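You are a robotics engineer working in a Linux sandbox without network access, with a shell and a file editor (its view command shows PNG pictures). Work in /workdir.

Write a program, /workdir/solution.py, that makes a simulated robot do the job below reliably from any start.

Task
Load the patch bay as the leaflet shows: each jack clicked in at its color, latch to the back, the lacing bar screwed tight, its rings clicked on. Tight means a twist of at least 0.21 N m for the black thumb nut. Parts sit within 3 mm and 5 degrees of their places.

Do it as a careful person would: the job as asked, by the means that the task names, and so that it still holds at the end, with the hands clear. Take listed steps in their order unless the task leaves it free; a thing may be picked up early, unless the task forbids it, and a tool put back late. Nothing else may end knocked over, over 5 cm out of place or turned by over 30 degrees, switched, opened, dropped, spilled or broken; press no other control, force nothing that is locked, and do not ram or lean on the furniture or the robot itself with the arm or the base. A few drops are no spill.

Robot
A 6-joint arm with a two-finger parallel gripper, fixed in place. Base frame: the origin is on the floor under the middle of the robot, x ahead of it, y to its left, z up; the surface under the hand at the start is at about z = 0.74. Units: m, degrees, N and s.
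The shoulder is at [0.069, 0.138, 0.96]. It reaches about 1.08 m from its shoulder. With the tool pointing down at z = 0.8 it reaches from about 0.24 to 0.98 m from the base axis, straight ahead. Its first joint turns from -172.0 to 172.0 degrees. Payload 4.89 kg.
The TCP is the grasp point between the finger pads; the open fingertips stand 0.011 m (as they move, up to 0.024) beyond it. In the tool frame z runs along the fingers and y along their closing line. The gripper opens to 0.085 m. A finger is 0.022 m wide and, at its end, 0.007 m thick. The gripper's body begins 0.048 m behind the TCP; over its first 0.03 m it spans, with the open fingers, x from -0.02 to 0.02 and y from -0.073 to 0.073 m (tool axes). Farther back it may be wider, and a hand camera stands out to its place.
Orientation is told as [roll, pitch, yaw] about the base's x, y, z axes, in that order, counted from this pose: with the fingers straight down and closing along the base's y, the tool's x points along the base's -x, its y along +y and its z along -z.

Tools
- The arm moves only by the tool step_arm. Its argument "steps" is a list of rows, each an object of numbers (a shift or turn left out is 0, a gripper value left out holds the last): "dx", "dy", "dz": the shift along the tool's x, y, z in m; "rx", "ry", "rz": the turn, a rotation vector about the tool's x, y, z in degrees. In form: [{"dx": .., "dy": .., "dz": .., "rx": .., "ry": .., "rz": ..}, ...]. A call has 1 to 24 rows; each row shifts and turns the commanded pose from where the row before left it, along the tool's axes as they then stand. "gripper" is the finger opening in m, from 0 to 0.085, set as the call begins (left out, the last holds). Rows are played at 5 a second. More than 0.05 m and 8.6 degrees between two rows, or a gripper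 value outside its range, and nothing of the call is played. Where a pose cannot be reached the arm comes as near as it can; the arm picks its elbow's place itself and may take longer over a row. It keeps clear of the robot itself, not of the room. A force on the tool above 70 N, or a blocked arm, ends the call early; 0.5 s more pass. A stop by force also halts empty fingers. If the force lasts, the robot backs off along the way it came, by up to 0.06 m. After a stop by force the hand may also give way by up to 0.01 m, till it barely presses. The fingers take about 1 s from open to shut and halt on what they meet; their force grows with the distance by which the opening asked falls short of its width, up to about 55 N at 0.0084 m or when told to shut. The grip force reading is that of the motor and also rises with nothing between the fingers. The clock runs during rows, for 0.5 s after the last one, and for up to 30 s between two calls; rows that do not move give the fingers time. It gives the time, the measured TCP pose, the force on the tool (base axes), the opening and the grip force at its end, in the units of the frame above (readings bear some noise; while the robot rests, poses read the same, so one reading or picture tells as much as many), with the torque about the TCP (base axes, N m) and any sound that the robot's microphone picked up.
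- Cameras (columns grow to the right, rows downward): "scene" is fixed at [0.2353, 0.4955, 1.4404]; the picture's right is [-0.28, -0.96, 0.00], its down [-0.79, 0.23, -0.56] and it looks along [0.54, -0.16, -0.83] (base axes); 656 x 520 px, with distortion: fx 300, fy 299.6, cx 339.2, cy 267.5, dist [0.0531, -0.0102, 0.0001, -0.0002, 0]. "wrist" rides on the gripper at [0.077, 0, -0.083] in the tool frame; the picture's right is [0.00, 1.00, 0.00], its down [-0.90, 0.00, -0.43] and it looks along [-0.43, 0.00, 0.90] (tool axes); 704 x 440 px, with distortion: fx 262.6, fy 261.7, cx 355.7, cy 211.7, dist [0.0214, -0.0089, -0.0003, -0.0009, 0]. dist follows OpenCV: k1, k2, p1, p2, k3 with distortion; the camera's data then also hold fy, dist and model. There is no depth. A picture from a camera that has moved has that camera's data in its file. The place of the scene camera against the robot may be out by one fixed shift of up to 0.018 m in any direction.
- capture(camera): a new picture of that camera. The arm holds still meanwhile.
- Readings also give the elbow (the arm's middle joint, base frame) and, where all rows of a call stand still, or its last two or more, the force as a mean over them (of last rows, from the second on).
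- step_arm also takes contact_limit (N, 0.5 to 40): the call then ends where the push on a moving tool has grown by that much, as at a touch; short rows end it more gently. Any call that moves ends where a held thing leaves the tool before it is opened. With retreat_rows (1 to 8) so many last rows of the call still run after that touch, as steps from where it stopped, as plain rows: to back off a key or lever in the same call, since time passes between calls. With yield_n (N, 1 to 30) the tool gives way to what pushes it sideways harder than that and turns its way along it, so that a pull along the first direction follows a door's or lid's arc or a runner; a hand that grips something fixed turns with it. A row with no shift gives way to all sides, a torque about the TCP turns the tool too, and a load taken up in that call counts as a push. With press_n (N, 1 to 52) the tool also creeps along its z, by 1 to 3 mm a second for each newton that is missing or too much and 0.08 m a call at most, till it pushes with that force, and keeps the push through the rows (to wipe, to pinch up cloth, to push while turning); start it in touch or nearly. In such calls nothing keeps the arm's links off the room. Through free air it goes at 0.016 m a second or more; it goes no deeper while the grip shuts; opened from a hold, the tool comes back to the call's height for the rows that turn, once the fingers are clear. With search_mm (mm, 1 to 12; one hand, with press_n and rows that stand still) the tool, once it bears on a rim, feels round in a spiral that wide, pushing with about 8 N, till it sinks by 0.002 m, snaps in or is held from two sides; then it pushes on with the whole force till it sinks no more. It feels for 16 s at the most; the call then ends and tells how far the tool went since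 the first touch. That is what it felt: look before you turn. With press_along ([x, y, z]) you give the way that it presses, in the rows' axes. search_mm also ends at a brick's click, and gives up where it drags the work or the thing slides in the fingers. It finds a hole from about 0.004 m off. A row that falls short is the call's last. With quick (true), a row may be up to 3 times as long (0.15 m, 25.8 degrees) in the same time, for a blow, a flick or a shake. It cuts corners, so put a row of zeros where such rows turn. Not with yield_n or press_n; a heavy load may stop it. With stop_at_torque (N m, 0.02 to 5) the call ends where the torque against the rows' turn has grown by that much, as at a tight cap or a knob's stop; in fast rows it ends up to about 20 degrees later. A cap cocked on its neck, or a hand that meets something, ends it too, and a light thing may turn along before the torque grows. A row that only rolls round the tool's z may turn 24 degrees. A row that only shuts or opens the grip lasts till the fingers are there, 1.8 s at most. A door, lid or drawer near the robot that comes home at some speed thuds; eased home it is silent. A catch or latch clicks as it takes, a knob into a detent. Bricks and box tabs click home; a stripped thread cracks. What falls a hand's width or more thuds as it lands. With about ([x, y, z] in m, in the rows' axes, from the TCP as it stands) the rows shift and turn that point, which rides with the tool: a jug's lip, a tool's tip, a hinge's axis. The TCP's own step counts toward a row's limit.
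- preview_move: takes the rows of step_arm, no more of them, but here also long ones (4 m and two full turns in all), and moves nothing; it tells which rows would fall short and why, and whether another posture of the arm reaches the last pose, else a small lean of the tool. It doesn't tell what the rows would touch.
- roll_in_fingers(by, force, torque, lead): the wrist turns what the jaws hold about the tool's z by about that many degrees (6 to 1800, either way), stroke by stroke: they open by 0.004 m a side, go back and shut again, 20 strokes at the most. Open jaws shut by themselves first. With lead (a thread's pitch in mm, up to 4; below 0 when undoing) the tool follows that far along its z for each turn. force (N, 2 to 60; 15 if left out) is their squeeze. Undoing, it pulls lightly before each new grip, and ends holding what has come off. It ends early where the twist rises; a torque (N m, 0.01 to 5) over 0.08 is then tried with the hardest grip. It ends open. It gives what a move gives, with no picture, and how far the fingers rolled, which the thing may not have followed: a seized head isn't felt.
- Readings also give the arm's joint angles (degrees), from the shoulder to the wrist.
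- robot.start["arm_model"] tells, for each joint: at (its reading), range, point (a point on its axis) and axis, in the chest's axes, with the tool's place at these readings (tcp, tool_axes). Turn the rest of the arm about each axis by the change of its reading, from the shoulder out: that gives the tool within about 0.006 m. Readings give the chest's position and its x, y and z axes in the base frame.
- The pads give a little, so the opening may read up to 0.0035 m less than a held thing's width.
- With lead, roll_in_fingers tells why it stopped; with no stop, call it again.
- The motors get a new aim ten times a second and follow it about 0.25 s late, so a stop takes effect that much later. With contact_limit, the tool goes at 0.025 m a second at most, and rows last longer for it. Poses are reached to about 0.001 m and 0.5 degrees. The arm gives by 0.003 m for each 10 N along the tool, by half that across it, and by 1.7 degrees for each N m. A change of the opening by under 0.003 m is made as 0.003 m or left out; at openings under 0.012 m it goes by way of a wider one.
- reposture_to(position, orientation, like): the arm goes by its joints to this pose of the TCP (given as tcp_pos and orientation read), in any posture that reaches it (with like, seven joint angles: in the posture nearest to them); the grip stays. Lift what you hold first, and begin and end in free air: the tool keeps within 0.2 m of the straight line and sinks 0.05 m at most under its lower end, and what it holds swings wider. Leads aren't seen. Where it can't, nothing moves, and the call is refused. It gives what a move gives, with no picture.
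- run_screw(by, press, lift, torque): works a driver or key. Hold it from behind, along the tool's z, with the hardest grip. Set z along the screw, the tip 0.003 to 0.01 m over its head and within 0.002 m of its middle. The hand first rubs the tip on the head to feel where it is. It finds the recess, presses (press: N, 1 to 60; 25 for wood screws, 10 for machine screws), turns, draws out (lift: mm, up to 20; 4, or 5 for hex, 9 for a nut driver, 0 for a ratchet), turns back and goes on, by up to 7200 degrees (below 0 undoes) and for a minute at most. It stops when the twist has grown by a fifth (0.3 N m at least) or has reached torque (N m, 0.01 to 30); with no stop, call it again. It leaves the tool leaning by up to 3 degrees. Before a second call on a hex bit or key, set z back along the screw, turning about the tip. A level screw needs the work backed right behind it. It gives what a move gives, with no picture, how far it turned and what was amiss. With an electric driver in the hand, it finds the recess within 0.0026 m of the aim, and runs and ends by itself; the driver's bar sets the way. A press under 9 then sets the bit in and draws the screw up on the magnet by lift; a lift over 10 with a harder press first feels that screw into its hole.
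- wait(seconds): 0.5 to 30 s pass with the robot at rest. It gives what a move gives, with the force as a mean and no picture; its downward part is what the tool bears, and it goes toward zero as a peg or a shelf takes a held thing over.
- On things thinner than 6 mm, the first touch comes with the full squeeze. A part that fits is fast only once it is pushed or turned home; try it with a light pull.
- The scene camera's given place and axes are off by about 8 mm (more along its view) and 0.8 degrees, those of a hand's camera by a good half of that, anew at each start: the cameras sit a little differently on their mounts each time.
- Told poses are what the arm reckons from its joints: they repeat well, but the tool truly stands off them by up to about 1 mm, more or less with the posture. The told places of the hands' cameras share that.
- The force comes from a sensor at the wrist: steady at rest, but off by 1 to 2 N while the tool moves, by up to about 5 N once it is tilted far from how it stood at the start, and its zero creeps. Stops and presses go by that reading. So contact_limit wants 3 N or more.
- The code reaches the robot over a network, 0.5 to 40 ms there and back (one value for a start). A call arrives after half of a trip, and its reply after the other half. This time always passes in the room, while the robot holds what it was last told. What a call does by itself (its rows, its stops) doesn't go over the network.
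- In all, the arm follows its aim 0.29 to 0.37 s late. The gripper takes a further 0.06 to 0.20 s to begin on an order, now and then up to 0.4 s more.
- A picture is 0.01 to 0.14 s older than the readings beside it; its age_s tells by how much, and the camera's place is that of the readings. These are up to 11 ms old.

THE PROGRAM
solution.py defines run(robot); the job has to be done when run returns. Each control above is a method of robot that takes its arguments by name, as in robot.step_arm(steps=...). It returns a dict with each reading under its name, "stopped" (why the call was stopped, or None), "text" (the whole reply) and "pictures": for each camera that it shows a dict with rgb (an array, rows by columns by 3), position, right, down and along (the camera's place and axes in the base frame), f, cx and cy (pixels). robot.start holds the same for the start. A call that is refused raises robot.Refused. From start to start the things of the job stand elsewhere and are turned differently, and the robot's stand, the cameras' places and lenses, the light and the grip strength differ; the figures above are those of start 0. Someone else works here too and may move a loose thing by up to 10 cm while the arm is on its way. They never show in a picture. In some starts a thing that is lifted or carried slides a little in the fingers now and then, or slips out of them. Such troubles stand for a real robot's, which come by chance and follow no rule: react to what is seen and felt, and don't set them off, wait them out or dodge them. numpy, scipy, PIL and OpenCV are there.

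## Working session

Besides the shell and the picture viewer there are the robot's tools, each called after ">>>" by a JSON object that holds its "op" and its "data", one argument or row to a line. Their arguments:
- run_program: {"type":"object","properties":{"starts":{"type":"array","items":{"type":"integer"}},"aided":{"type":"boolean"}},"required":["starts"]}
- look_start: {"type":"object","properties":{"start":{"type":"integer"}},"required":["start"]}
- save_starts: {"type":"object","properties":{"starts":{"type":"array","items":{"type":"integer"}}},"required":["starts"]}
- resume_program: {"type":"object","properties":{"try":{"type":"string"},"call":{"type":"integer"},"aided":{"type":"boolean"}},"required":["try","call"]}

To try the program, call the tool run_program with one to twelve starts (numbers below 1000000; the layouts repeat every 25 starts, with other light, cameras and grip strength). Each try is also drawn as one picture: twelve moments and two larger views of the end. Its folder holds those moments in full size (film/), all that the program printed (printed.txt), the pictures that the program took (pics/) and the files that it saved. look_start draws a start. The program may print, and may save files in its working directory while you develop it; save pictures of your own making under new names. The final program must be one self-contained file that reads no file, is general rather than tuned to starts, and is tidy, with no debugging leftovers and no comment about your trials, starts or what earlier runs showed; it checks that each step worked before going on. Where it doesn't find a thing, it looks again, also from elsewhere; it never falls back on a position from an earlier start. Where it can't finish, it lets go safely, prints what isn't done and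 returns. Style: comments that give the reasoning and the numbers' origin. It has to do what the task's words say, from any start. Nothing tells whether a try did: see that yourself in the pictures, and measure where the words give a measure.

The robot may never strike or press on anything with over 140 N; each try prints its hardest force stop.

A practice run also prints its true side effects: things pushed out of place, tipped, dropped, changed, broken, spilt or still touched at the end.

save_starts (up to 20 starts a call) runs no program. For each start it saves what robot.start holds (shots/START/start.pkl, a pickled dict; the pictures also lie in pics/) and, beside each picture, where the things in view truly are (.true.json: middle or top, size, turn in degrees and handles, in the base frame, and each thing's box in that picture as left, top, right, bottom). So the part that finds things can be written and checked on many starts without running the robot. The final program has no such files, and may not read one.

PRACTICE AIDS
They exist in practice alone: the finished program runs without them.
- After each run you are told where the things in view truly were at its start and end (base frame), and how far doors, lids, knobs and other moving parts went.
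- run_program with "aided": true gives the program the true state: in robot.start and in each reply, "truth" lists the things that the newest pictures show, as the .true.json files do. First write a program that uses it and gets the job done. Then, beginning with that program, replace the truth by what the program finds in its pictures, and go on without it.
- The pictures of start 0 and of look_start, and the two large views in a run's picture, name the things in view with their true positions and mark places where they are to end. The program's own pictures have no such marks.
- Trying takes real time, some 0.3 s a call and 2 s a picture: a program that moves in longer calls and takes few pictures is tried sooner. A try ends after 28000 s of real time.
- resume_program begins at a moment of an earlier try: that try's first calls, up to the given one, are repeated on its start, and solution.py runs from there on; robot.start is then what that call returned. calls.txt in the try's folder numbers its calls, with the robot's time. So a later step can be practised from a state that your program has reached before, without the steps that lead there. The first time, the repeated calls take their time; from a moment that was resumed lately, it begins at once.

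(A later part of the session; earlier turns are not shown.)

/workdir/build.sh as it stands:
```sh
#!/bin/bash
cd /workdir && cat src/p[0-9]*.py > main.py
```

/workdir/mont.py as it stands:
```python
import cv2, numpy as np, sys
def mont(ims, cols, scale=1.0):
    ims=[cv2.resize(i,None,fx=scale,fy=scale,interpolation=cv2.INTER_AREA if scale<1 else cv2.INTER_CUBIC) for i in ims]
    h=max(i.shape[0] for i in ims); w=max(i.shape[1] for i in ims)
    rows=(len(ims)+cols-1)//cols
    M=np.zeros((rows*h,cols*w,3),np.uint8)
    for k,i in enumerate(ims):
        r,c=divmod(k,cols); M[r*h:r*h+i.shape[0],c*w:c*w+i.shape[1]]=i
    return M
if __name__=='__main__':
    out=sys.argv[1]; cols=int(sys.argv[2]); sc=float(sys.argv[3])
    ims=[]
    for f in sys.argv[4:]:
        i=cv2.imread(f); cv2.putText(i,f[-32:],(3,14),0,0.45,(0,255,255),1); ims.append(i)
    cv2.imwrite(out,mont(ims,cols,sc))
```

```bash
cd /workdir; cat src/p6*.py; cat off.py; cat sub.py
```

```text
# ------------------------------------------------------------------------------------- the job

HIGH = 1095     # TCP height for looking round; the leaflets reach up to about 1000
STROKE = 300    # what the last joint can turn in one go, with 25 degrees to spare at each end
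LEAD = 1.0      # the studs are M6


class Job:
    def __init__(self, robot):
        self.robot, self.arm = robot, Arm(robot)
        self.mount, self.wood = Frame(), None
        self.bench = self.planner = None
        self.held = None        # the part in the hand, in the tool's frame
        self.missed = None      # where a part was last not found, or lost

    # Looking

    def picture(self):
        picture = self.robot.capture(camera="wrist")["pictures"]["wrist"]
        view = View(picture, self.arm.measured, self.arm.width, self.mount)
        if self.wood is None:
            self.wood = wood_colour([view])
        view.sort_colours(self.wood)
        return view

    def look_from_above(self, radius, azimuth, pitch):
        arm = self.arm
        pose = arm.around(radius, azimuth, HIGH, azimuth, pitch)
        if self.planner:
            self.travel(pose)
        else:
            above = np.r_[arm.pose[:2], HIGH, arm.pose[3:]]
            arm.move(above, *arm.swing(above, pose)[1:], settle=2)
        return self.picture()

    def find_panel(self):
        """Looks to both sides of where the hand starts, ever further out."""
        middle = self.arm.azimuth(self.arm.pose)
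        for radius, step in itertools.product((560, 680), (0, 1, -1, 2, -2, 3, -3)):
            panel = spot_panel(self.look_from_above(radius, middle + 24 * step, -8), 740)
            if panel:
                return panel
        raise Trouble("the panel does not show anywhere")

    def survey(self, panel):
        """Two rings of views that cover all the table within reach."""
        middle, steps = self.arm.azimuth(panel.origin), np.arange(-48, 49, 24)
        if self.arm.azimuth(self.arm.pose) > middle:
            steps = -steps
        for radius, pitch, order in ((500, 0, steps), (730, -18, steps[::-1])):
            for step in order:
                yield self.look_from_above(radius, middle + step, pitch)

    def study_strip(self, panel):
        """Views of the strip. Turning shows the camera's sideways offset, and tilting its height."""
        views = []
        for x, yaw, pitch, distance in (
                (0, 0, 5, 200), (0, 0, 25, 200), (0, 0, -20, 230), (-150, 0, 5, 200), (-80, -90, 0, 250),
                (60, -80, 20, 250), (150, 0, 5, 200), (80, 90, 0, 250), (-60, 80, 20, 250), (0, 40, 0, 260)):
            pose = self.planner.viewpoint(panel @ (x, 0, STRIP_TOP), distance, panel.yaw + 90 + yaw, pitch)
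            if self.planner.room([pose], self.arm.opening, height=CRUISE) > 20:
                self.travel(pose)
                views.append(self.picture())
        return views

    def get_bearings(self):
        """Finds panel, table and leaflet, calibrates the camera, and lists the loose parts."""
        panel = self.find_panel()
        views = list(self.survey(panel))
        self.wood = wood_colour(views)
        for view in views:
            view.sort_colours(self.wood)
        self.planner = Planner(self.arm, Bench(panel, views))
        close = self.study_strip(panel)
        self.mount, panel, miss = calibrate(close, spot_panel(close[0], panel.origin[2]) or panel)
        if miss > 0.3:      # a sound fit misses by less than 0.1 pixels
            raise Trouble("the views of the strip don't agree")
        for view in views:
            view.set_mount(self.mount)
        self.bench = self.planner.bench = Bench(panel, views)
        self.colours = strip_colours(close[0], panel)
        self.bench.notice_bar(views)
        for view in views + close:
            self.bench.notice(view)

    def look_at(self, point, distance, yaws=None):
        """A view of a place, with as little turning and tilting of the hand as will do."""
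        arm = self.arm
        yaws = arm.pose[3] + np.arange(0, 360, 30) if yaws is None else yaws
        for pitch, extra in ((5, 0), (5, 40), (-12, 20), (-12, 70), (-25, 60), (-32, 140)):
            poses = [self.planner.viewpoint(point, distance + extra, yaw, pitch) for yaw in yaws]
            for pose in sorted(poses, key=lambda pose: abs(pose[3] - arm.pose[3])):
                if self.planner.room([pose], arm.opening, height=CRUISE) > 15:
                    self.travel(pose)
                    return self.picture()
        raise Trouble("there is no room to look at a place")

    def search(self, name):
        """Looks for a kind of part that is not on the list, ever more thoroughly, till it is."""
        bench = self.bench

        def views():
            # It is most likely near where a part was last missed: a shove carries 100 mm.
            if self.missed is not None:
                yield self.look_at(self.missed, 330)
            for part in list(bench.loose):      # from afar a spacer can pass for a coupler
                if KINDS[part.name][1] == KINDS[name][1] and part.coarseness > 1:
                    yield self.look_at(part.middle, 170)
            yield from self.survey(bench.panel)
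            for y, x in itertools.product((-140, 130, -10), range(-600, 601, 200)):
                place = bench.panel @ (x, y, 0)
                if bench.inside(place) > 0 and self.arm.radius(place) < 1100:
                    yield self.look_at(place, 280)

        for view in views():
            bench.notice_bar([view]) if name == "bar" else bench.notice(view)
            if any(part.name == name for part in bench.loose):
                return
        raise Missing(f"no loose {name} part shows anywhere")

    def examine(self, part, grasp):
        """Looks closely at a part before it is taken. Gives it as it then shows, or None."""
        if part.name == "bar":
            return self.examine_bar(part)
        place, seen = part.middle, []
        # From just behind the grasp it shows between the fingers, unless the camera hangs low.
        pose = backed(grasp.pose, 70)
        if grasp.pose[4] > -10 and self.planner.room([pose], grasp.opening) > 8:
            self.open(max(grasp.opening, round(grasp.width + 12)))
            self.travel(pose)
            seen = [p for p in self.bench.notice(self.picture()) if level_distance(p.middle, place) < 16]
        if not seen:
            seen = [p for p in self.bench.notice(self.look_at(place, 150)) if level_distance(p.middle, place) < 16]
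        if not seen and part in self.bench.loose:
            self.bench.loose.remove(part)
        if not seen:
            self.missed = place
        return seen[0] if seen else None

    def examine_bar(self, bar):
        """Sets the bar's frame from its two holes, since they have to meet the studs."""
        for distance in (210, 280):
            view = self.look_at(bar.middle, distance, (bar.frame.yaw + 90, bar.frame.yaw - 90))
            _, rough = spot_bar(view, bar.frame, 40, np.arange(-8, 8.5, 0.5))
            holes = [dark_dot(view, rough @ Frame(origin=(x, 0, BAR.high[2])), 3.7, 6) for x in STUDS]
            if all(hole is not None for hole in holes) \
                    and abs(level_distance(*holes) - np.ptp(STUDS)) < 3:
                bar.frame = Frame(turn(UP, bearing(holes[1] - holes[0])),
                                  np.mean(holes, axis=0) - BAR.high[2] * UP)
                return bar
        self.bench.loose.remove(bar)
        self.missed = bar.middle
        return None

    def check_grip(self):
        """Fits the held part in a picture, which also tells on which side a jack's latch is."""
        view, held = self.picture(), self.held
        outline = Outline(view, held.name, view.tool @ held.middle, view.clear, doubt=1)
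        # The latch holds the jack's body 3 mm off one pad, and that gap shows plainly.
        fits = [outline.refine(view.tool @ Frame(turn(UP, angle)) @ held.frame, view.tool.axes.T[:1], ())
                for angle in range(0, 360 if held.shape.period == 360 else 1, 180)]
        frame = min(fits, key=outline.cost)
        slide = (view.tool.inverse() @ (frame @ held.shape.middle) - held.middle)[0]
        note("grip", held.name, [round(outline.cost(f)) for f in fits], round(outline.match(frame), 2), round(slide, 1))
        if frame is not fits[0]:
            held.frame = Frame(turn(UP, 180)) @ held.frame

    # Moving and handling

    def travel(self, pose):
        self.arm.move(*self.planner.route(pose, self.held), settle=2)

    def open(self, opening):
        if abs(self.arm.width - opening) > 1.5:
            self.arm.grip(opening)

    def over(self, pose):
        """How high the hand stands over a pose."""
        return self.arm.measured.origin[2] - pose[2]

    def pick(self, part, grasp):
        arm = self.arm
        self.open(grasp.opening)
        self.travel(backed(grasp.pose, APPROACH))
        self.missed = part.middle
        if arm.feel(grasp.pose, 8):
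            part.coarseness, part.placed = math.inf, False
            raise Trouble(f"the fingers met something on the way to the {part.name} part")
        # The pads centre the part and square it; the other ways it stays where it lay.
        lag = (arm.measured.inverse() @ grasp.pose[:3]) * (1, 0, 1)
        width = arm.grip(0)
        note("pick", part.name, grasp.purpose, grasp.pose.round(1), grasp.opening, "width", round(width, 1), lag.round(1))
        if abs(width - grasp.width) > 2.2:
            part.coarseness, part.placed = math.inf, False
            arm.grip(grasp.opening)
            raise Trouble(f"the grip on the {part.name} part is {width:.1f} mm, not {grasp.width:.1f}")
        self.bench.loose.remove(part)
        self.held = Part(part.name, grasp.held.frame.moved(lag))

    def let_go(self, play):
        """Opens by so much to each side and draws back. Gives the part where it has been left."""
        part = Part(self.held.name, self.arm.measured @ self.held.frame, placed=True)
        self.arm.grip(self.arm.width + 2 * play)
        self.held = None
        self.arm.move(backed(self.arm.pose, APPROACH), step=15, settle=0)
        return part

    def put(self, pose):
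        self.travel(shifted(pose, 12 * UP))
        touched = self.arm.feel(shifted(pose, -8 * UP), 4)
        note("put", pose.round(1), touched, round(self.over(pose), 1))
        part = self.let_go(6)
        self.bench.loose.append(part)
        return part

    def choose(self, name, goal):
        """The part to take next for a kind, and its grasp: one of that kind, or one in its way."""
        if not any(part.name == name for part in self.bench.loose):
            self.search(name)
        parts = sorted((part for part in self.bench.loose if part.name == name),
                       key=lambda part: level_distance(part.middle, self.arm.pose))
        for need, part in itertools.product((3, 1), parts):
            if grasp := self.planner.plan(part, goal, need):
                return part, grasp
        for part in sorted(self.bench.loose, key=lambda part: level_distance(part.middle, parts[0].middle))[1:4]:
            if part.name != "bar" and (grasp := self.planner.plan(part, goal, 1, ("shift",))):
                return part, grasp
        parts[0].coarseness = math.inf
        self.bench.notice(self.look_at(parts[0].middle, 150))
        raise Trouble(f"there is no room to take a {name} part")

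    def fetch(self, name, goal):
        """Gets a part into the grip that it is fitted in, and gives the pose that fits it."""
        for _ in range(8):
            part, grasp = self.choose(name, goal)
            purposes = ("fit", "stand", "shift") if part.name == name else ("shift",)
            part = self.examine(part, grasp)
            if part is None or part.name != grasp.held.name:
                continue
            grasp = self.planner.plan(part, goal, 3, purposes) or self.planner.plan(part, goal, 1, purposes)
            if grasp is None:
                continue
            self.pick(part, grasp)
            if grasp.purpose != "fit":
                self.put(grasp.end)
                continue
            self.arm.move(shifted(self.arm.pose, 40 * UP), step=20)
            if name != "bar":
                self.check_grip()
            grasp.held = self.held
            if (pose := self.planner.fitting(grasp, goal)) is not None:
                return pose
            break
        raise Trouble(f"no {name} part could be brought into the right grip")

    # Fitting

    def lower(self, pose, entry):
        """Feels down from above where the part would first touch; gives the height that is left."""
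        self.travel(shifted(pose, (entry + 9) * UP))
        hover(self)
        self.arm.feel(shifted(pose, -3 * UP), 4)
        note("touch", round(self.over(pose), 1), (self.bench.panel.inverse() @ self.arm.measured.origin).round(1))
        return self.over(pose)

    def holds_fast(self):
        """Takes off the push, and tries the part with a light pull."""
        self.arm.press(2, rows=5)
        return self.arm.feel(shifted(self.arm.pose, 6 * UP), 4)

    def click_in(self, pose, entry):
        arm = self.arm
        if self.lower(pose, entry) > entry + 4:
            raise Trouble("the part meets something above its place")
        clicked = arm.press(25, search_mm=3)
        note("search", clicked, round(self.over(pose), 1), (self.bench.panel.inverse() @ self.arm.measured.origin).round(1), arm.reply["stopped"])
        for force in (38, 50):      # push fits need up to 45 N; more is safe once it has gone in
            if not clicked and self.over(pose) < entry - 2.5:
                clicked = arm.press(force, rows=5)
                note("press", force, clicked, round(self.over(pose), 1))
        if clicked and self.over(pose) < entry - 3:
            arm.press(2, rows=5)
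        elif self.over(pose) > 2 or not self.holds_fast():
            arm.press(2, rows=5)
            raise Trouble("the part did not click in")
        self.let_go(3.5)

    def slide_on(self, pose, entry):
        gap = self.lower(pose, entry)
        for _ in range(3):
            if gap > 3:
                self.arm.press(10, search_mm=2.5)
                self.arm.press(2, rows=4)
                self.arm.feel(np.r_[self.arm.pose[:2], pose[2] - 3, self.arm.pose[3:]], 4)
                gap = self.over(pose)
                note("slide", round(gap, 1), (self.bench.panel.inverse() @ self.arm.measured.origin).round(1))
        if gap > 3:
            raise Trouble("the part does not go down over the stud")
        self.let_go(4)

    def screw_on(self, pose, entry):
        """Starts a nut on its stud, runs it down in long strokes and tightens it."""
        arm = self.arm
        first = np.r_[pose[:3], arm.azimuth(pose) - 10 + STROKE / 2, 0]
        self.lower(first, entry)
        arm.press(8, search_mm=2)
        # It is turned under a light push, and not let go, until the thread has caught.
        arm.roll(STROKE, press_n=6)
        height = self.over(pose)
        if not self.holds_fast():
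            raise Trouble("the nut's thread did not catch")
        self.held = None
        note("caught", round(height, 1))
        for _ in range(16):     # it has some 7 turns to go
            arm.grip(37)
            arm.roll(arm.pose[3] - first[3])
            arm.move(shifted(first, max(height, 0) * UP))
            if abs(arm.grip(0) - 27) > 2.5:
                raise Trouble("the nut is no longer on its stud")
            jammed = arm.roll(STROKE, LEAD, stop_at_torque=0.1)
            height -= LEAD * (first[3] - arm.pose[3]) / 360
            note("stroke", jammed, round(height, 1), round(self.over(pose), 1), arm.reply["force"], arm.reply["torque"])
            if jammed and self.tighten():
                arm.move(backed(arm.pose, APPROACH), step=15)
                return
        raise Missing("the nut does not come tight")

    def tighten(self):
        """Twists the nut to 0.32 N m, which is 0.21 and the 0.1 by which a reading may be off."""
        arm = self.arm
        arm.grip(37)
        arm.roll(arm.pose[3] - arm.azimuth(arm.pose))
        arm.reply = self.robot.roll_in_fingers(by=90, force=30, torque=0.32, lead=LEAD)
        arm.aim, arm.opening = arm.measured, round(arm.width)
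        arm.adopt()
        note("tighten", arm.reply["stopped"], arm.reply.get("fingers rolled"), arm.width)
        return "rose to the torque" in (arm.reply["stopped"] or "")

    # The steps

    def recover(self):
        """Gets clear after a trouble; a part that is still in the hand goes back on the table."""
        arm = self.arm
        arm.adopt()
        if self.held:
            before = arm.opening
            if arm.grip(0) > before - 8:
                grasp = Grasp("shift", arm.pose, arm.width, self.held, arm.pose[4])
                pose = self.planner.free_spot(grasp, self.bench.panel)
                if pose is None:
                    raise Missing("there is no free spot to put a part down")
                self.put(pose).placed = False
                return
            self.held, self.missed = None, np.r_[arm.pose[:2], self.bench.floor]
        self.open(max(arm.width, 30))
        if arm.pose[2] < self.bench.floor + 150:
            arm.move(backed(arm.pose, APPROACH), step=15, contact_limit=15)

    def install(self, name, place, method, entry):
        goal = self.bench.panel @ Frame(origin=place)
        for attempt in range(6):
            try:
                if attempt:
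                    self.recover()
                method(self.fetch(name, goal), entry)
                self.bench.fitted.append(Part(name, goal))
                return
            except Trouble as trouble:
                print(f"{name}: {trouble}")
        raise Missing(f"the {name} part would not go in")

    def steps(self):
        """The leaflet's steps in order: kind, place, method, and how far above it first touches."""
        for name in JACK_ORDER:
            for x, colour in zip(CELLS, self.colours):
                if colour == name:
                    yield name, (x, PORT_Y, JACK_SEAT), self.click_in, PORT_RIM - JACK_SEAT
        for x in STUDS:
            yield "spacer", (x, STUD_Y, PLATE_TOP), self.slide_on, STUD_TIP - PLATE_TOP
        yield "bar", (0, STUD_Y, BAR_SEAT), self.slide_on, STUD_TIP - BAR_SEAT
        for x in STUDS:
            yield "nut", (x, STUD_Y, BAR_TOP), self.screw_on, STUD_TIP - BAR_TOP
        for x in PIPS:
            yield "ring", (x, STUD_Y, RING_SEAT), self.click_in, BAR_TOP - RING_SEAT


def note(*a):
    pass


def hover(job):
    pass


def run(robot):
    job = Job(robot)
    job.get_bearings()
    for step in job.steps():
        job.install(*step)
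import pickle, numpy as np, cv2, glob, json
import main as M
from main import *
from mont import mont
def he0():
    h=np.load('/workdir/he0.npy'); return Frame(cv2.Rodrigues(h[:3])[0],1000*h[3:])
def tool_of(r): return Frame(Rotation.from_euler("xyz", r["orientation"], degrees=True).as_matrix()@tool_axes(0,0),1000*np.array(r['tcp_pos']))
def oldview(f,mount=None):
    r=pickle.load(open(f,'rb')); q=r.get('prev',r)
    return View(r['pictures']['wrist'],tool_of(q),1000*q['width'],mount or Frame())
COL={'red':(0,0,255),'orange':(0,140,255),'yellow':(0,255,255),'green':(0,200,0),'blue':(255,60,0),'pale':(255,255,255),'dark':(200,0,200)}
def cls(v):
    im=sum(v.shares[k][...,None]*np.array(c) for k,c in COL.items()); im=im.clip(0,255); im[~v.clear]*=0.5
    return im.astype('u1')
def bgr(v): return np.ascontiguousarray(v.rgb[...,::-1].clip(0,255).astype('u1'))
def loadV(f,mount=None,wood=None):
    p,t,w=pickle.load(open(f,'rb'))[:3]; v=View(p,t,w,mount or Frame()); v.name=f[-9:-4]
    if wood is not None: v.sort_colours(wood)
    return v
def draw(im,v,part,col=(255,255,255),sc=1,off=(0,0)):
    for pc in part.shape.pieces:
        h=cv2.convexHull(np.int32(((v.project(part.frame@pc)-off+0.5)*sc-0.5)*16)); cv2.polylines(im,[h],True,col,1,cv2.LINE_AA,4)
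def truth(s):
    T={}
    for f in glob.glob(f'/workdir/shots/{s}/**/*.true.json',recursive=True):
        for t in json.load(open(f))['things']: T[(t['name'],tuple(t['centre']))]=t
    return list(T.values())
def kind(n): return next((k for k in ('nut','ring','spacer','cream','blue','red','green','yellow','bar') if k in n),None)
def bearings(run,nclose=9):
    V=[loadV(f) for f in sorted(glob.glob(run+'/V*.pkl'))]
    n=next(i for i,v in enumerate(V) if v.tool.origin[2]<1080)
    views=V[n-10:n]; close=V[n:n+nclose]; wood=wood_colour(views)
    for v in V[:n+nclose]: v.sort_colours(wood)
    panel=spot_panel(V[n-11],740)
    mount,panel,miss=calibrate(close,spot_panel(close[0],740) or panel)
    for v in views: v.set_mount(mount)
    b=Bench(panel,views); b.notice_bar(views)
    return b,views,close,mount,wood,miss
def sub(f,*pairs):
    f='/workdir/src/'+f; s=open(f).read()
    for a,b in pairs:
        assert s.count(a)==1,(f,s.count(a),a)
        s=s.replace(a,b)
    open(f,'w').write(s)
def swap(f,a,b,new):
    f='/workdir/src/'+f; s=open(f).read(); i=s.index(a); j=s.index(b,i) if b else len(s)
    open(f,'w').write(s[:i]+new+s[j:])
```

```bash
cd /workdir; ./build.sh; echo '{}' > cfg.json; ls runs | tail -5
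```

```text
020_start8
021_start0
021_start13
021_start7
021_start8
```

>>> {"op": "run_program", "data": {
  "starts": [0,7,8]
}}

```text
start 0: the program ran to its end; ended at 2554 s after 1528 calls; force stops 0; side effects: none; picture: runs/022_start0/film.png
truly, at the start (base frame, m): lacing bar middle [0.747, 0.482, 0.748], turned -83.0 degrees; bar spacer middle [0.465, 0.464, 0.761], turned -88.0 degrees; bar spacer middle [0.68, -0.062, 0.761], turned -142.0 degrees; blue network jack middle [0.474, 0.229, 0.748], turned -103.0 degrees; blue network jack middle [0.546, 0.727, 0.748], turned 66.0 degrees; yellow network jack middle [0.452, 0.622, 0.748], turned 46.0 degrees; blue network jack middle [0.544, 0.449, 0.748], turned 119.0 degrees; cream coax coupler middle [0.465, 0.41, 0.748], turned -43.0 degrees; red network jack middle [0.421, 0.205, 0.748], turned -114.0 degrees; green network jack middle [0.523, 0.337, 0.748], turned -105.0 degrees; blue network jack middle [0.38, 0.665, 0.748], turned -179.0 degrees; yellow network jack middle [0.55, 0.562, 0.748], turned -134.0 degrees; cream coax coupler middle [0.468, 0.685, 0.748], turned 59.0 degrees; red network jack middle [0.456, 0.123, 0.748], turned 114.0 degrees; green network jack middle [0.53, 0.194, 0.748], turned -106.0 degrees; black thumb nut middle [0.655, 0.72, 0.749], turned -120.0 degrees
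truly, at the end (base frame, m): lacing bar middle [0.662, 0.4, 0.822], turned -90.0 degrees; bar spacer middle [0.662, 0.568, 0.793], turned -88.0 degrees; bar spacer middle [0.663, 0.231, 0.793], turned -141.0 degrees; blue network jack middle [0.647, 0.364, 0.788], turned -90.0 degrees; blue network jack middle [0.647, 0.508, 0.788], turned -90.0 degrees; yellow network jack middle [0.647, 0.34, 0.788], turned -90.0 degrees; blue network jack middle [0.647, 0.532, 0.788], turned -91.0 degrees; cream coax coupler middle [0.647, 0.316, 0.79], turned -90.0 degrees; red network jack middle [0.647, 0.412, 0.788], turned -90.0 degrees; green network jack middle [0.647, 0.388, 0.788], turned -90.0 degrees; blue network jack middle [0.647, 0.46, 0.788], turned -90.0 degrees; yellow network jack middle [0.647, 0.484, 0.788], turned -90.0 degrees; cream coax coupler middle [0.647, 0.436, 0.79], turned -90.0 degrees; red network jack middle [0.647, 0.292, 0.788], turned -90.0 degrees; green network jack middle [0.647, 0.268, 0.788], turned -90.0 degrees; black thumb nut middle [0.655, 0.72, 0.749], turned -120.0 degrees
[209] cream: the grip on the cream part is 22.6 mm, not 16.8
[640] nut: no nut part could be brought into the right grip
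[875] nut: no nut part could be brought into the right grip
[1068] nut: no nut part could be brought into the right grip
[1247] nut: no nut part could be brought into the right grip
[1440] nut: no nut part could be brought into the right grip
Traceback (most recent call last):
  File "/workdir/devrun.py", line 44, in run
    job.install(*step)
    ~~~~~~~~~~~^^^^^^^
  File "/workdir/main.py", line 1508, in install
    method(self.fetch(name, goal), entry)
           ~~~~~~~~~~^^^^^^^^^^^^
  File "/workdir/main.py", line 1378, in fetch
    part, grasp = self.choose(name, goal)
                  ~~~~~~~~~~~^^^^^^^^^^^^
  File "/workdir/main.py", line 1362, in choose
    self.search(name)
    ~~~~~~~~~~~^^^^^^
  File "/workdir/main.py", line 1262, in search
    raise Missing(f"no loose {name} part shows anywhere")
main.Missing: no loose nut part shows anywhere

start 7: the program ran to its end; ended at 1051 s after 662 calls; force stops 0; side effects: pp jack3 is still touched; picture: runs/022_start7/film.png
truly, at the start (base frame, m): lacing bar middle [0.403, 0.786, 0.748], turned 137.0 degrees; bar spacer middle [0.074, 0.752, 0.761], turned 85.0 degrees; bar spacer middle [0.648, 0.428, 0.761], turned 38.0 degrees; blue network jack middle [0.192, 0.568, 0.748], turned 143.0 degrees; blue network jack middle [0.092, 0.808, 0.748], turned -20.0 degrees; yellow network jack middle [0.042, 0.64, 0.748], turned 2.0 degrees; blue network jack middle [0.233, 0.616, 0.748], turned -118.0 degrees; cream coax coupler middle [0.424, 0.388, 0.748], turned 138.0 degrees; red network jack middle [0.251, 0.418, 0.748], turned -66.0 degrees; green network jack middle [0.295, 0.534, 0.748], turned 13.0 degrees; yellow network jack middle [0.157, 0.628, 0.748], turned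 -62.0 degrees; cream coax coupler middle [0.113, 0.911, 0.748], turned -17.0 degrees; red network jack middle [0.391, 0.287, 0.748], turned 102.0 degrees; green network jack middle [0.229, 0.508, 0.748], turned -80.0 degrees; black thumb nut middle [0.246, 0.96, 0.749], turned -178.0 degrees; black thumb nut middle [0.579, 0.468, 0.749], turned -167.0 degrees
truly, at the end (base frame, m): lacing bar middle [0.403, 0.786, 0.748], turned 137.0 degrees; bar spacer middle [0.648, 0.428, 0.761], turned 38.0 degrees; blue network jack middle [0.341, 0.644, 0.788], turned -45.0 degrees; yellow network jack middle [0.359, 0.626, 0.796], turned -45.0 degrees; cream coax coupler middle [0.424, 0.388, 0.748], turned 138.0 degrees; red network jack middle [0.251, 0.418, 0.748], turned -66.0 degrees; green network jack middle [0.295, 0.534, 0.748], turned 13.0 degrees; blue network jack middle [0.273, 0.712, 0.788], turned -44.0 degrees; red network jack middle [0.391, 0.287, 0.748], turned 102.0 degrees; green network jack middle [0.229, 0.508, 0.748], turned -80.0 degrees; black thumb nut middle [0.579, 0.468, 0.749], turned -167.0 degrees; cable ring middle [0.1, 0.977, 0.752], turned 136.0 degrees; cable ring middle [0.515, 0.53, 0.752], turned -63.0 degrees; leaflet middle [0.518, 0.903, 0.873], turned -50.0 degrees
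[134] blue: the move ended early (stopped in row 24: the held thing left the tool; the commanded pose is now the measured one)
[290] yellow: no yellow part could be brought into the right grip
[363] yellow: no yellow part could be brought into the right grip
[436] yellow: no yellow part could be brought into the right grip
[509] yellow: no yellow part could be brought into the right grip
[582] yellow: no yellow part could be brought into the right grip
[662] yellow: the part did not click in
Traceback (most recent call last):
  File "/workdir/devrun.py", line 44, in run
    job.install(*step)
    ~~~~~~~~~~~^^^^^^^
  File "/workdir/main.py", line 1513, in install
    raise Missing(f"the {name} part would not go in")
main.Missing: the yellow part would not go in

start 8: the program ran to its end; ended at 1346 s after 623 calls; force stops 0; side effects: none; picture: runs/022_start8/film.png
truly, at the start (base frame, m): lacing bar middle [0.875, 0.319, 0.748], turned -88.0 degrees; bar spacer middle [0.9, 0.63, 0.761], turned -165.0 degrees; bar spacer middle [0.641, 0.366, 0.761], turned 76.0 degrees; blue network jack middle [0.598, 0.376, 0.748], turned -71.0 degrees; blue network jack middle [0.535, 0.572, 0.748], turned -31.0 degrees; yellow network jack middle [0.536, 0.47, 0.748], turned 15.0 degrees; blue network jack middle [0.65, 0.432, 0.748], turned 155.0 degrees; cream coax coupler middle [0.509, 0.346, 0.748], turned -14.0 degrees; red network jack middle [0.527, 0.234, 0.748], turned -163.0 degrees; green network jack middle [0.595, 0.292, 0.748], turned 128.0 degrees; blue network jack middle [0.549, 0.766, 0.748], turned 13.0 degrees; yellow network jack middle [0.634, 0.51, 0.748], turned -92.0 degrees; cream coax coupler middle [0.595, 0.187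, 0.748], turned -12.0 degrees; red network jack middle [0.652, 0.077, 0.748], turned 36.0 degrees; green network jack middle [0.661, 0.299, 0.748], turned -114.0 degrees; black thumb nut middle [0.857, 0.645, 0.749], turned -92.0 degrees
truly, at the end (base frame, m): lacing bar middle [0.761, 0.351, 0.822], turned -90.0 degrees; bar spacer middle [0.762, 0.182, 0.793], turned -172.0 degrees; bar spacer middle [0.762, 0.518, 0.793], turned 76.0 degrees; blue network jack middle [0.747, 0.458, 0.788], turned -90.0 degrees; blue network jack middle [0.747, 0.41, 0.788], turned -90.0 degrees; yellow network jack middle [0.747, 0.29, 0.788], turned -90.0 degrees; blue network jack middle [0.747, 0.482, 0.788], turned -90.0 degrees; cream coax coupler middle [0.747, 0.266, 0.79], turned -90.0 degrees; red network jack middle [0.747, 0.242, 0.788], turned -89.0 degrees; green network jack middle [0.747, 0.218, 0.788], turned -89.0 degrees; blue network jack middle [0.747, 0.314, 0.788], turned -90.0 degrees; yellow network jack middle [0.747, 0.434, 0.788], turned -90.0 degrees; cream coax coupler middle [0.747, 0.386, 0.79], turned -90.0 degrees; red network jack middle [0.747, 0.362, 0.788], turned -90.0 degrees; green network jack middle [0.747, 0.338, 0.788], turned -90.0 degrees; black thumb nut middle [0.762, 0.182, 0.835], turned 36.0 degrees
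done 623 1376
```

```bash
cd /workdir; grep -v '   #' runs/022_start8/log.txt | cut -c1-200 | head -220
```

```text
[42] bearings [712.1 349.7 741.3] -90.06 [ 4.4 -4.4 -6.5] bbybcrgbycrg {'cream': 1, 'green': 1}
[42] == step 0 blue t 60.9 real 82
[48] pick blue shift [649.9 431.7 765.8  62.6   0. ] 45 width 32.6 [0.3 0.  0.2]
[51] put [652.2 429.8 765.8 -94.    0. ] True 0.2
[59] pick blue stand [637.2 431.3 768.5  -4.5 -37. ] 35 width 22.8 [-0.1  0.   1. ]
[62] put [644.  446.7 772.3 116.   53. ] True 1.1
[69] pick blue fit [652.1 430.3 775.6 116.5   0. ] 35 width 22.8 [-0.2 -0.  -0.3]
[71] grip blue [26, 89] 0.91 1.2
[74] hover blue
[75] touch 8.8 [-132.1   34.3   73.5]
[76] search True 0.6 [-130.4   35.2   65.3] stopped in row 3: it sank and bears again, or is held from two sides; the commanded pose is now the measured one
[79] == step 1 blue t 160.8 real 163
[85] pick blue stand [593.6 389.6 768.5 -73.4 -37. ] 35 width 22.8 [-0.2 -0.  -0.1]
[88] put [612.9 448.6 772.3  87.9  53. ] True -0.0
[95] pick blue fit [612.2 429.9 775.6  88.7   0. ] 35 width 22.8 [-0.3 -0.  -0.3]
[97] grip blue [30, 87] 0.91 0.5
[100] hover blue
[101] touch 8.3 [-107.8   33.8   73.4]
[102] search True 0.2 [-107.3   35.2   65.3] stopped in row 3: it sank and bears again, or is held from two sides; the commanded pose is now the measured one
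[105] == step 2 blue t 215.4 real 212
[111] pick blue stand [520.3 581.6 767.5 -33.5 -45. ] 35 width 22.8 [-0.6 -0.  -0.4]
[113] put [569.1 563.6 774.8 -20.8  45. ] True 0.3
[120] pick blue fit [552.2 569.9 775.6 -20.    0. ] 35 width 23.1 [-0.5  0.  -0.1]
[122] grip blue [16, 105] 0.93 0.1
[124] hover blue
[125] touch 1.8 [-60.8  34.8  66.7]
[126] search True 0.4 [-61.3  35.4  65.3] stopped in row 3: it sank and bears again, or is held from two sides; the commanded pose is now the measured one
[129] == step 3 blue t 266.2 real 260
[135] pick blue stand [533.  762.4 767.5  10.  -45. ] 35 width 22.8 [-0.3  0.   0.3]
[137] put [589.2 603.8 774.8 -20.   45. ] True 0.5
[144] pick blue fit [571.6 609.6 775.6 -19.7   0. ] 35 width 22.8 [ 0.4 -0.  -0.6]
[146] grip blue [13, 87] 0.94 0.5
[148] hover blue
[149] touch 7.2 [35.9 34.8 71.8]
[150] search True 0.2 [36.4 35.1 64.8] stopped in row 3: it sank and bears again, or is held from two sides; the commanded pose is now the measured one
[153] == step 4 yellow t 319.8 real 307
[159] pick yellow shift [634.1 507.3 766.6 -95.2   0. ] 35 width 22.8 [0.6 0.  0.7]
[161] put [633.5 507.9 766.6 -58.3   0. ] True 0.6
[168] pick yellow stand [623.4 525.6 767.5 -59.2 -45. ] 35 width 23.1 [-0.2  0.  -0.4]
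[170] put [633.2 511.9 774.8 -87.2  45. ] True 0.1
[177] pick yellow fit [632.5 530.1 775.6 -86.6   0. ] 35 width 22.8 [0.2 0.  0.1]
[179] grip yellow [55, 110] 0.85 0.9
[181] hover yellow
[182] touch 1.7 [-83.6  34.6  66.8]
[183] search True 0.3 [-82.7  35.3  65.4] stopped in row 3: it sank and bears again, or is held from two sides; the commanded pose is now the measured one
[186] == step 5 yellow t 386.0 real 371
[192] pick yellow stand [520.8 462.7 767.5  16.6 -45. ] 35 width 22.8 [0.  0.  0.1]
[194] put [570.1 450.7 774.8   2.4  45. ] True -0.6
[201] pick yellow fit [552.1 447.4 775.6  -2.3   0. ] 35 width 22.8 [ 0.5 -0.  -0.2]
[203] grip yellow [95, 21] 0.92 -1.1
[205] hover yellow
[206] touch 0.9 [59.1 34.6 66.6]
[207] search True -0.3 [59.7 35.1 65.4] stopped in row 3: it sank and bears again, or is held from two sides; the commanded pose is now the measured one
[210] == step 6 cream t 439.4 real 422
[216] pick cream stand [580.1 191.5 767.5 -19.1 -45. ] 35 width 22.8 [-0.4 -0.  -0.5]
[218] put [623.2 176.  774.8 -51.   45. ] True -0.1
[225] pick cream fit [611.6 190.7 775.6 -49.4   0. ] 35 width 22.8 [-0.1  0.  -0.2]
[227] grip cream [157, 294] 0.66 0.5
[229] hover cream
[230] touch 1.5 [-36.1  34.6  66.6]
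[231] search True 0.2 [-36.8  35.4  65.3] stopped in row 3: it sank and bears again, or is held from two sides; the commanded pose is now the measured one
[234] == step 7 cream t 489.9 real 471
[240] pick cream stand [494.2 351.  767.5 -20.9 -45. ] 35 width 22.8 [ 0.5 -0.  -0.1]
[243] put [551.2 352.1 774.8 -93.1  45. ] True 0.2
[250] pick cream fit [552.  371.  775.6 -94.3   0. ] 35 width 22.8 [0.2 0.  0. ]
[252] grip cream [162, 308] 0.66 0.5
[254] hover cream
[255] touch 7.4 [84.  34.9 72.7]
[256] search True 0.2 [85.1 35.3 65.5] stopped in row 3: it sank and bears again, or is held from two sides; the commanded pose is now the measured one
[259] == step 8 red t 541.2 real 519
[265] pick red stand [ 637.6   66.4  767.5 -146.3   45. ] 35 width 22.8 [-0.3 -0.  -0.4]
[267] put [632.8  87.6 774.8 -93.  -45. ] True 0.2
[274] pick red fit [631.4  69.9 775.6 -92.4   0. ] 35 width 22.8 [ 0.2  0.  -0.3]
[276] grip red [91, 146] 0.8 0.8
[279] hover red
[280] touch 8.1 [-11.5  35.   72.4]
[281] search True 1.3 [-10.4  35.   65.6] stopped in row 3: it sank and bears again, or is held from two sides; the commanded pose is now the measured one
[284] == step 9 red t 594.6 real 570
[290] pick red stand [544.1 238.  767.5  13.5  45. ] 35 width 23.1 [ 0.3 -0.  -0.2]
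[292] put [534.9 215.1 774.8 -16.9 -45. ] True -0.6
[299] pick red fit [552.3 209.6 775.6 -17.1   0. ] 35 width 22.8 [-0.1 -0.  -0.4]
[301] grip red [49, 117] 0.87 0.3
[304] hover red
[305] touch 6.7 [108.5  34.7  72.2]
[306] search True -0.2 [109.1  34.9  65.3] stopped in row 3: it sank and bears again, or is held from two sides; the commanded pose is now the measured one
[309] == step 10 green t 645.9 real 620
[315] pick green shift [659.9 297.5 766.6  64.1   0. ] 35 width 22.8 [0.5 0.  0.4]
[317] put [653.6 248.1 766.6 132.9   0. ] True -0.7
[324] pick green stand [640.4 261.2 767.5 133.2  45. ] 35 width 22.8 [ 0.5 -0.   0. ]
[326] put [635.3 191.2 774.8 100.2 -44.9] True 0.2
[333] pick green fit [631.6 210.2 775.6  99.9   0. ] 35 width 22.8 [-0.1 -0.  -0.1]
[335] grip green [236, 283] 0.62 -1.6
[337] hover green
[338] touch 7.6 [11.4 34.3 73.1]
[339] search True -0.2 [10.8 35.2 65.3] stopped in row 3: it sank and bears again, or is held from two sides; the commanded pose is now the measured one
[342] == step 11 green t 705.9 real 675
[348] pick green stand [605.1 277.4 767.5 125.1 -45. ] 35 width 22.8 [ 0.2  0.  -0.3]
[350] put [599.2 282.2 774.8 136.1  45. ] True -0.5
[357] pick green fit [611.5 270.1 775.6 135.    0. ] 35 width 22.8 [-0.1 -0.  -0.4]
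[359] grip green [218, 277] 0.59 -1.1
[362] hover green
[363] touch 8.4 [132.1  34.3  73.3]
[364] search True 0.1 [133.6  34.9  65. ] stopped in row 3: it sank and bears again, or is held from two sides; the commanded pose is now the measured one
[367] == step 12 spacer t 760.0 real 728
[373] pick spacer fit [640.7 366.  784.7 -90.    0. ] 27 width 14.3 [-0.1 -0.   0.1]
[375] grip spacer [62] 0.84 0.7
[377] hover spacer
[379] touch 0.4 [-167.9   50.5   75.9]
[381] == step 13 spacer t 785.2 real 753
[387] pick spacer shift [ 895.6  610.9  777.9 -105.    45. ] 27 width 13.9 [ 0.4 -0.  -0.5]
[389] put [632.1 450.3 777.9 -90.6  45. ] True -0.5
[396] pick spacer fit [631.8 471.  784.7 -90.7   0. ] 27 width 13.6 [-0.1  0.   0.2]
[398] grip spacer [53] 0.85 0.3
[400] hover spacer
[402] touch 0.1 [167.7  50.9  75.5]
[404] == step 14 bar t 831.6 real 799
[411] pick bar fit [875.  318.2 766.7  91.8   0. ] 27 width 15.0 [ 0.5 -0.   0.2]
[414] hover bar
[415] touch -0.1 [-0.9 50.3 99.5]
[417] == step 15 nut t 863.2 real 825
[423] pick nut fit [751.5  44.2 769.3  90.    0. ] 39 width 25.8 [-0.4  0.  -0.1]
[425] grip nut [65] 0.84 1.2
[428] hover nut
[429] touch 7.1 [-167.6   50.   120. ]
[433] caught 6.1
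[438] stroke False 5.3 5.4 [1.3, -0.4, 2.9] [0.21, 0.24, 0.05]
[443] stroke False 4.4 4.3 [0.5, -0.9, 2.5] [-0.06, -0.16, 0.05]
[448] stroke False 3.6 3.4 [2.2, -1.8, 2.7] [-0.09, -0.19, 0.04]
[453] stroke False 2.8 2.3 [0.4, -0.6, 3.4] [0.08, 0.05, 0.05]
[458] stroke False 1.9 1.0 [0.8, -0.9, 0.2] [0.11, 0.08, 0.05]
[463] stroke False 1.1 1.0 [3.8, -0.9, 2.2] [0.09, 0.09, 0.05]
[468] stroke True 1.0 0.2 [0.7, -0.1, -0.9] [0.21, -0.03, -0.28]
[471] tighten the twist at the wrist rose to the torque asked for 0.0 40.5
[472] == step 16 nut t 995.0 real 969
[478] pick nut shift [844.8 637.5 768.7  30.  -30. ] 38 width 27.2 [-0.4  0.  -0. ]
[480] put [620.2 522.  768.7  32.8 -30. ] True -0.3
[487] pick nut fit [633.  531.1 769.3  32.9   0. ] 38 width 27.2 [ 0.1  0.  -0.2]
[489] grip nut [111] 0.85 0.1
[492] hover nut
[493] touch 6.8 [168.3  50.1 119.7]
[497] caught 5.9
[502] stroke False 5.1 5.4 [0.6, -0.3, 2.8] [0.01, 0.05, 0.04]
[507] stroke False 4.3 3.7 [1.1, -2.9, 0.4] [0.0, 0.02, 0.03]
[512] stroke False 3.4 2.7 [0.9, -3.6, 0.3] [-0.06, -0.15, 0.02]
[517] stroke False 2.6 1.8 [-1.1, -2.2, 0.7] [-0.15, 0.0, 0.03]
[522] stroke False 1.8 1.2 [-2.5, -3.0, 2.5] [-0.04, -0.07, 0.03]
[527] stroke False 0.9 0.6 [-2.1, -4.3, 2.6] [0.17, 0.03, 0.04]
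[532] stroke True 0.8 0.2 [-0.6, -0.8, 0.6] [0.08, 0.04, -0.28]
[535] tighten the twist at the wrist rose to the torque asked for 7.0 41.099999999999994
[536] == step 17 ring t 1156.1 real 1149
[542] pick ring stand [839.5  68.6 766.9  62.6 -45. ] 46 width 34.0 [ 0.1 -0.   0.2]
[545] put [837.6  57.3 769.6 -64.8  45. ] True -0.2
[553] pick ring fit [ 831.7   71.4  774.5 -154.5    0. ] 36 width 23.5 [-0.1  0.   0. ]
[555] grip ring [241] 0.65 -0.6
[557] hover ring
[558] touch 2.3 [-100.3   49.5  111.7]
[559] search True 0.8 [-100.8   49.9  110.2] stopped in row 3: it sank and bears again, or is held from two sides; the commanded pose is now the measured one
[562] == step 18 ring t 1212.5 real 1220
[568] pick ring shift [708.6 611.  764.4 -53.6   0. ] 56 width 43.5 [ 0.2  0.  -0.1]
[570] put [632.4 569.8 764.4  34.9   0. ] True 0.1
[578] pick ring stand [628.  575.3 766.9 125.2  45. ] 46 width 34.0 [ 0.1  0.  -0.3]
[580] put [633.5 556.5 769.6  94.9 -45. ] True 0.6
[588] pick ring fit [630.8 570.4 774.5   4.1   0. ] 36 width 24.1 [-0.5 -0.  -0.3]
[590] grip ring [22] 0.93 -0.1
[592] hover ring
[593] touch 4.7 [  1.4  50.1 112.8]
[594] search False 3.2 [  2.5  49.7 111.3] stopped in row 3: it sank and bears again, or is held from two sides; the commanded pose is now the measured one
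[595] press 38 True 2.0
[598] == step 19 ring t 1290.2 real 1307
[604] pick ring stand [570.5 696.3 766.9 167.1  45. ] 46 width 34.0 [-0.2 -0.   0.4]
[606] put [561.7 640.  769.6 132.9 -45. ] True 0.9
[614] pick ring fit [550.6 650.2 774.5  42.3   0. ] 36 width 23.5 [ 0.3 -0.  -0.1]
[616] grip ring [102] 0.83 0.1
[618] hover ring
[619] touch 3.0 [100.7  50.2 111.3]
[620] search True 1.9 [101.7  49.9 110.2] stopped in row 3: it sank and bears again, or is held from two sides; the commanded pose is now the measured one
```

View /workdir/runs/022_start8/film.png

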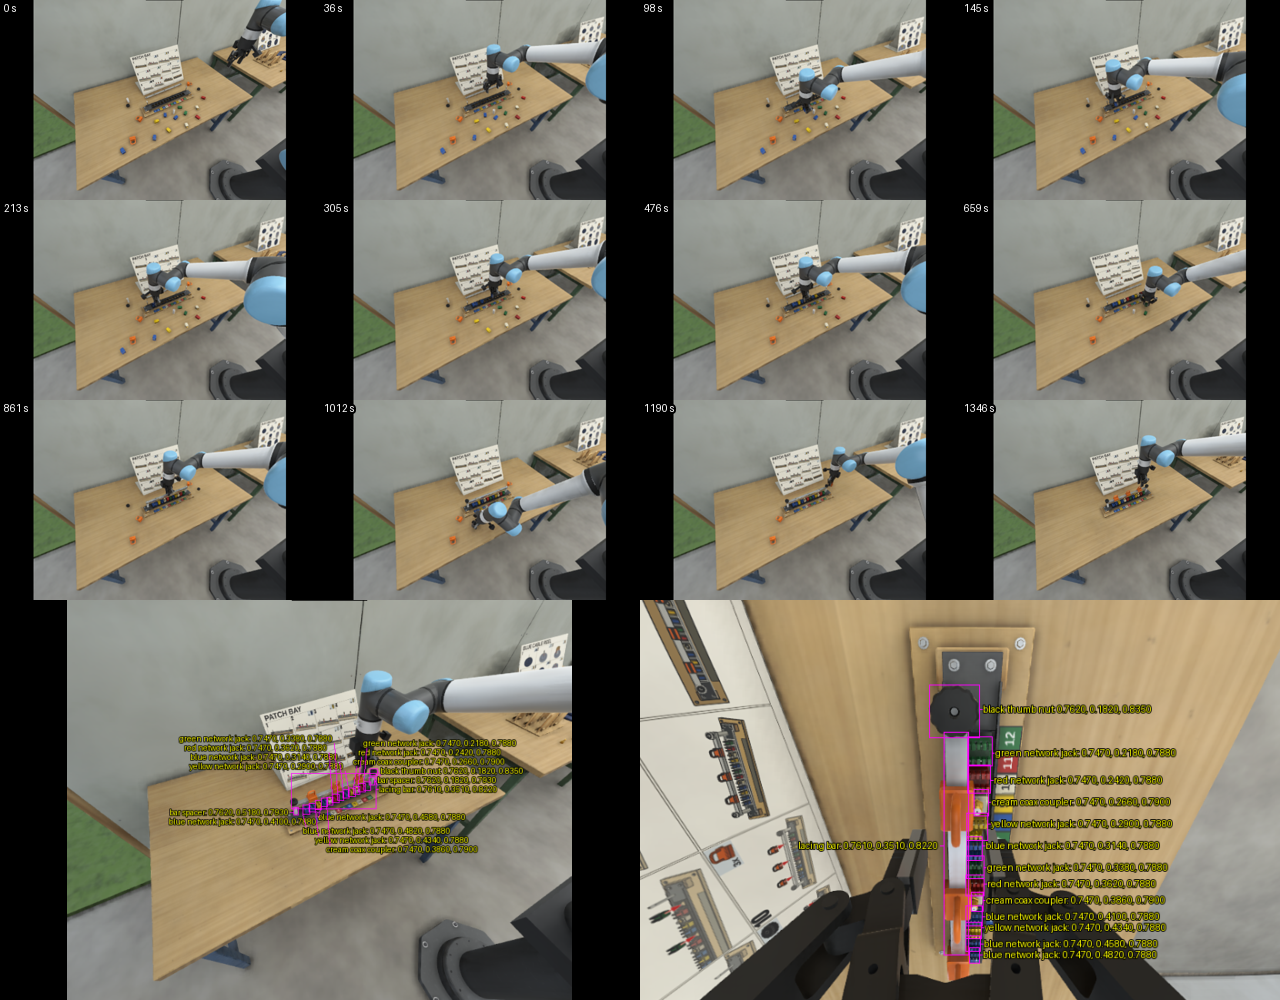

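```bash
cd /workdir; grep -v '   #' runs/022_start7/log.txt | cut -c1-130 | head -90
```

```text
[42] bearings [292.1 644.5 739.6] -45.12 [ 0.1  2.4 -2. ] bbybcrgbycrg {}
[42] == step 0 blue t 61.9 real 86
[53] pick blue shift [271.2 563.9 764.1 -22.    0. ] 45 width 32.9 [-0.1 -0.  -0.3]
[55] put [263.7 588.  764.1  60.9   0. ] True 0.0
[63] pick blue stand [249.5 596.4 765.9 149.8  45. ] 35 width 22.8 [-0.3 -0.  -0.3]
[65] put [259.  587.3 773.1 122.5 -45. ] True -0.8
[72] pick blue fit [250.  603.3 773.9 122.4   0. ] 35 width 22.8 [-0.7 -0.  -0.2]
[74] grip blue [26, 101] 0.91 0.9
[76] hover blue
[77] touch 5.0 [-131.7   33.9   70.5]
[78] search True -0.7 [-131.6   33.8   64.8] stopped in row 3: it sank and bears again, or is held from two sides; the commanded p
[81] == step 1 blue t 160.0 real 165
[87] pick blue shift [ 86.4 809.8 766.9 157.1  15. ] 35 width 22.8 [-0.2  0.   0.1]
[90] put [141.4 710.6 766.9 -46.1  15. ] True 0.5
[97] pick blue stand [149.7 703.4 765.9 -46.5  45. ] 35 width 22.8 [-0.7  0.   0.2]
[100] put [118.  684.5 773.1  74.9 -45. ] True -0.1
[107] pick blue fit [122.8 702.2 773.9  74.5   0. ] 35 width 22.8 [ 0.2  0.  -0.1]
[109] grip blue [19, 87] 0.93 0.6
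[111] hover blue
[112] touch 7.8 [-108.5   34.7   72.6]
[113] search True 0.4 [-108.3   34.2   65.2] stopped in row 3: it sank and bears again, or is held from two sides; the commanded p
[116] == step 2 blue t 230.3 real 227
[122] pick blue stand [205.6 556.8 765.9 139.6 -45. ] 35 width 22.8 [ 0.3 -0.  -0.8]
[124] put [219.5 596.  773.1 153.4  45. ] True -0.1
[131] pick blue fit [235.2 589.  773.9 153.7   0. ] 35 width 22.8 [ 0.2 -0.   0. ]
[133] grip blue [28, 96] 0.91 1.1
[134] !! blue: the move ended early (stopped in row 24: the held thing left the tool; the commanded pose is now the measured one)
[144] pick blue stand [  2.9 866.4 766.8 106.7 -37. ] 35 width 22.8 [-0.3 -0.  -0.2]
[147] put [-79.9 801.2 770.6 178.6  53. ] True -0.2
[154] pick blue fit [-61.2 800.7 773.9 179.1   0. ] 35 width 22.8 [ 0.  -0.  -0.3]
[156] grip blue [52, 118] 0.87 1.2
[159] hover blue
[160] touch 7.8 [-60.4  34.3  73.1]
[161] search True 0.8 [-59.1  34.   66.1] stopped in row 3: it sank and bears again, or is held from two sides; the commanded pose
[164] == step 3 blue t 332.4 real 320
[174] pick blue stand [273.9 589.8 765.9  85.6 -45. ] 35 width 22.8 [ 0.2  0.  -0.7]
[176] put [225.6 602.9 773.1 123.4  45. ] True -0.4
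[183] pick blue fit [235.5 588.4 773.9 122.7   0. ] 35 width 22.8 [-0.3 -0.  -0.3]
[185] grip blue [24, 90] 0.92 0.9
[187] hover blue
[188] touch 7.7 [36.2 34.5 72.4]
[189] search True 0.3 [35.9 34.2 65. ] stopped in row 3: it sank and bears again, or is held from two sides; the commanded pose is
[192] == step 4 yellow t 386.6 real 367
[198] pick yellow stand [150.6 642.5 765.9 114.8  45. ] 35 width 22.8 [-0.2  0.  -0.7]
[200] put [154.4 627.3 773.1 102.  -45. ] True -1.3
[207] pick yellow fit [150.8 644.9 773.9 101.8   0. ] 35 width 22.8 [ 0.4 -0.  -0.1]
[209] grip yellow [51, 108] 0.86 0.2
[211] hover yellow
[212] touch 0.6 [-84.5  34.   66.5]
[213] search True -0.7 [-84.7  34.1  65.2] stopped in row 3: it sank and bears again, or is held from two sides; the commanded pos
[216] == step 5 yellow t 427.9 real 405
[222] pick yellow stand [ 26.1 639.3 765.9 178.3  45. ] 35 width 22.8 [-0.1  0.  -0.2]
[224] put [ 69.3 656.2 773.1 170.7 -45. ] True 5.8
[232] pick yellow shift [ 51.2 658.3 773.9 176.4   0. ] 35 width 22.8 [0.  0.  0.2]
[234] put [ 51.7 659.1 768.  170.7   0. ] True 6.0
[241] pick yellow shift [ 51.3 658.7 773.9 170.7   0. ] 35 width 22.8 [-0.2  0.   0.2]
[243] put [ 51.7 659.1 768.1 170.7   0. ] True 6.1
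[250] pick yellow shift [ 51.6 658.8 773.9 172.2   0. ] 35 width 22.8 [ 0.2  0.  -0.3]
[252] put [ 51.7 659.1 768.  170.7   0. ] True 5.6
[259] pick yellow shift [ 51.8 659.1 773.9 171.4   0. ] 35 width 22.8 [ 0.1 -0.   0.5]
[261] put [ 51.7 659.1 768.  170.7   0. ] True 6.2
[268] pick yellow shift [ 51.6 659.2 773.9 170.2   0. ] 35 width 22.8 [0.3 0.  0.1]
[270] put [ 51.8 659.1 768.3 170.7   0. ] True 5.7
[277] pick yellow shift [ 51.9 658.7 773.9 171.3   0. ] 35 width 22.8 [ 0.1 -0.   0.4]
[279] put [ 51.8 659.1 768.3 170.7   0. ] True 6.1
[286] pick yellow shift [ 51.7 659.5 773.9 171.2   0. ] 35 width 22.8 [-0.2  0.  -0.1]
[288] put [ 51.8 659.1 768.2 170.7   0. ] True 5.9
[290] !! yellow: no yellow part could be brought into the right grip
[296] pick yellow shift [ 51.8 659.6 773.9 170.5   0. ] 35 width 22.8 [-0.2 -0.  -0.3]
[298] put [ 51.8 659.1 767.9 170.7   0. ] True 5.8
[305] pick yellow shift [ 51.7 659.5 773.9 171.1   0. ] 35 width 22.8 [-0.  0.  0.]
[307] put [ 51.8 659.1 767.9 170.7   0. ] True 6.0
[314] pick yellow shift [ 51.1 659.4 773.9 170.7   0. ] 35 width 22.8 [0.2 0.  0. ]
[316] put [ 51.8 659.1 767.9 170.7   0. ] True 6.0
[323] pick yellow shift [ 51.9 659.  773.9 171.    0. ] 35 width 22.8 [-0.4 -0.   0. ]
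[325] put [ 51.8 659.1 767.8 170.7   0. ] True 6.4
[332] pick yellow shift [ 52.  659.3 773.9 170.6   0. ] 35 width 22.8 [-0.   0.   0.4]
[334] put [ 51.8 659.1 767.5 170.7   0. ] True 6.6
[341] pick yellow shift [ 51.3 658.6 773.9 171.2   0. ] 35 width 22.8 [-0.5 -0.  -0.3]
[343] put [ 51.8 659.1 767.7 170.7   0. ] True 6.0
[350] pick yellow shift [ 51.2 659.4 773.9 170.3   0. ] 35 width 22.8 [-0.1  0.   0.1]
[352] put [ 51.8 659.1 767.6 170.7   0. ] True 6.5
[359] pick yellow shift [ 51.7 658.5 773.9 170.9   0. ] 35 width 22.8 [-0.3 -0.   0.1]
[361] put [ 51.8 659.1 767.5 170.7   0. ] True 6.1
[363] !! yellow: no yellow part could be brought into the right grip
[369] pick yellow shift [ 51.4 659.6 773.9 171.4   0. ] 35 width 22.8 [-0.3  0.   0. ]
[371] put [ 51.8 659.1 767.9 170.7   0. ] True 5.9
[378] pick yellow shift [ 51.2 659.1 773.9 171.3   0. ] 35 width 22.8 [0.4 0.  0.2]
[380] put [ 51.8 659.1 768.  170.7   0. ] True 6.3
[387] pick yellow shift [ 52.3 659.6 773.9 171.3   0. ] 35 width 22.8 [-0.4  0.   0.4]
```

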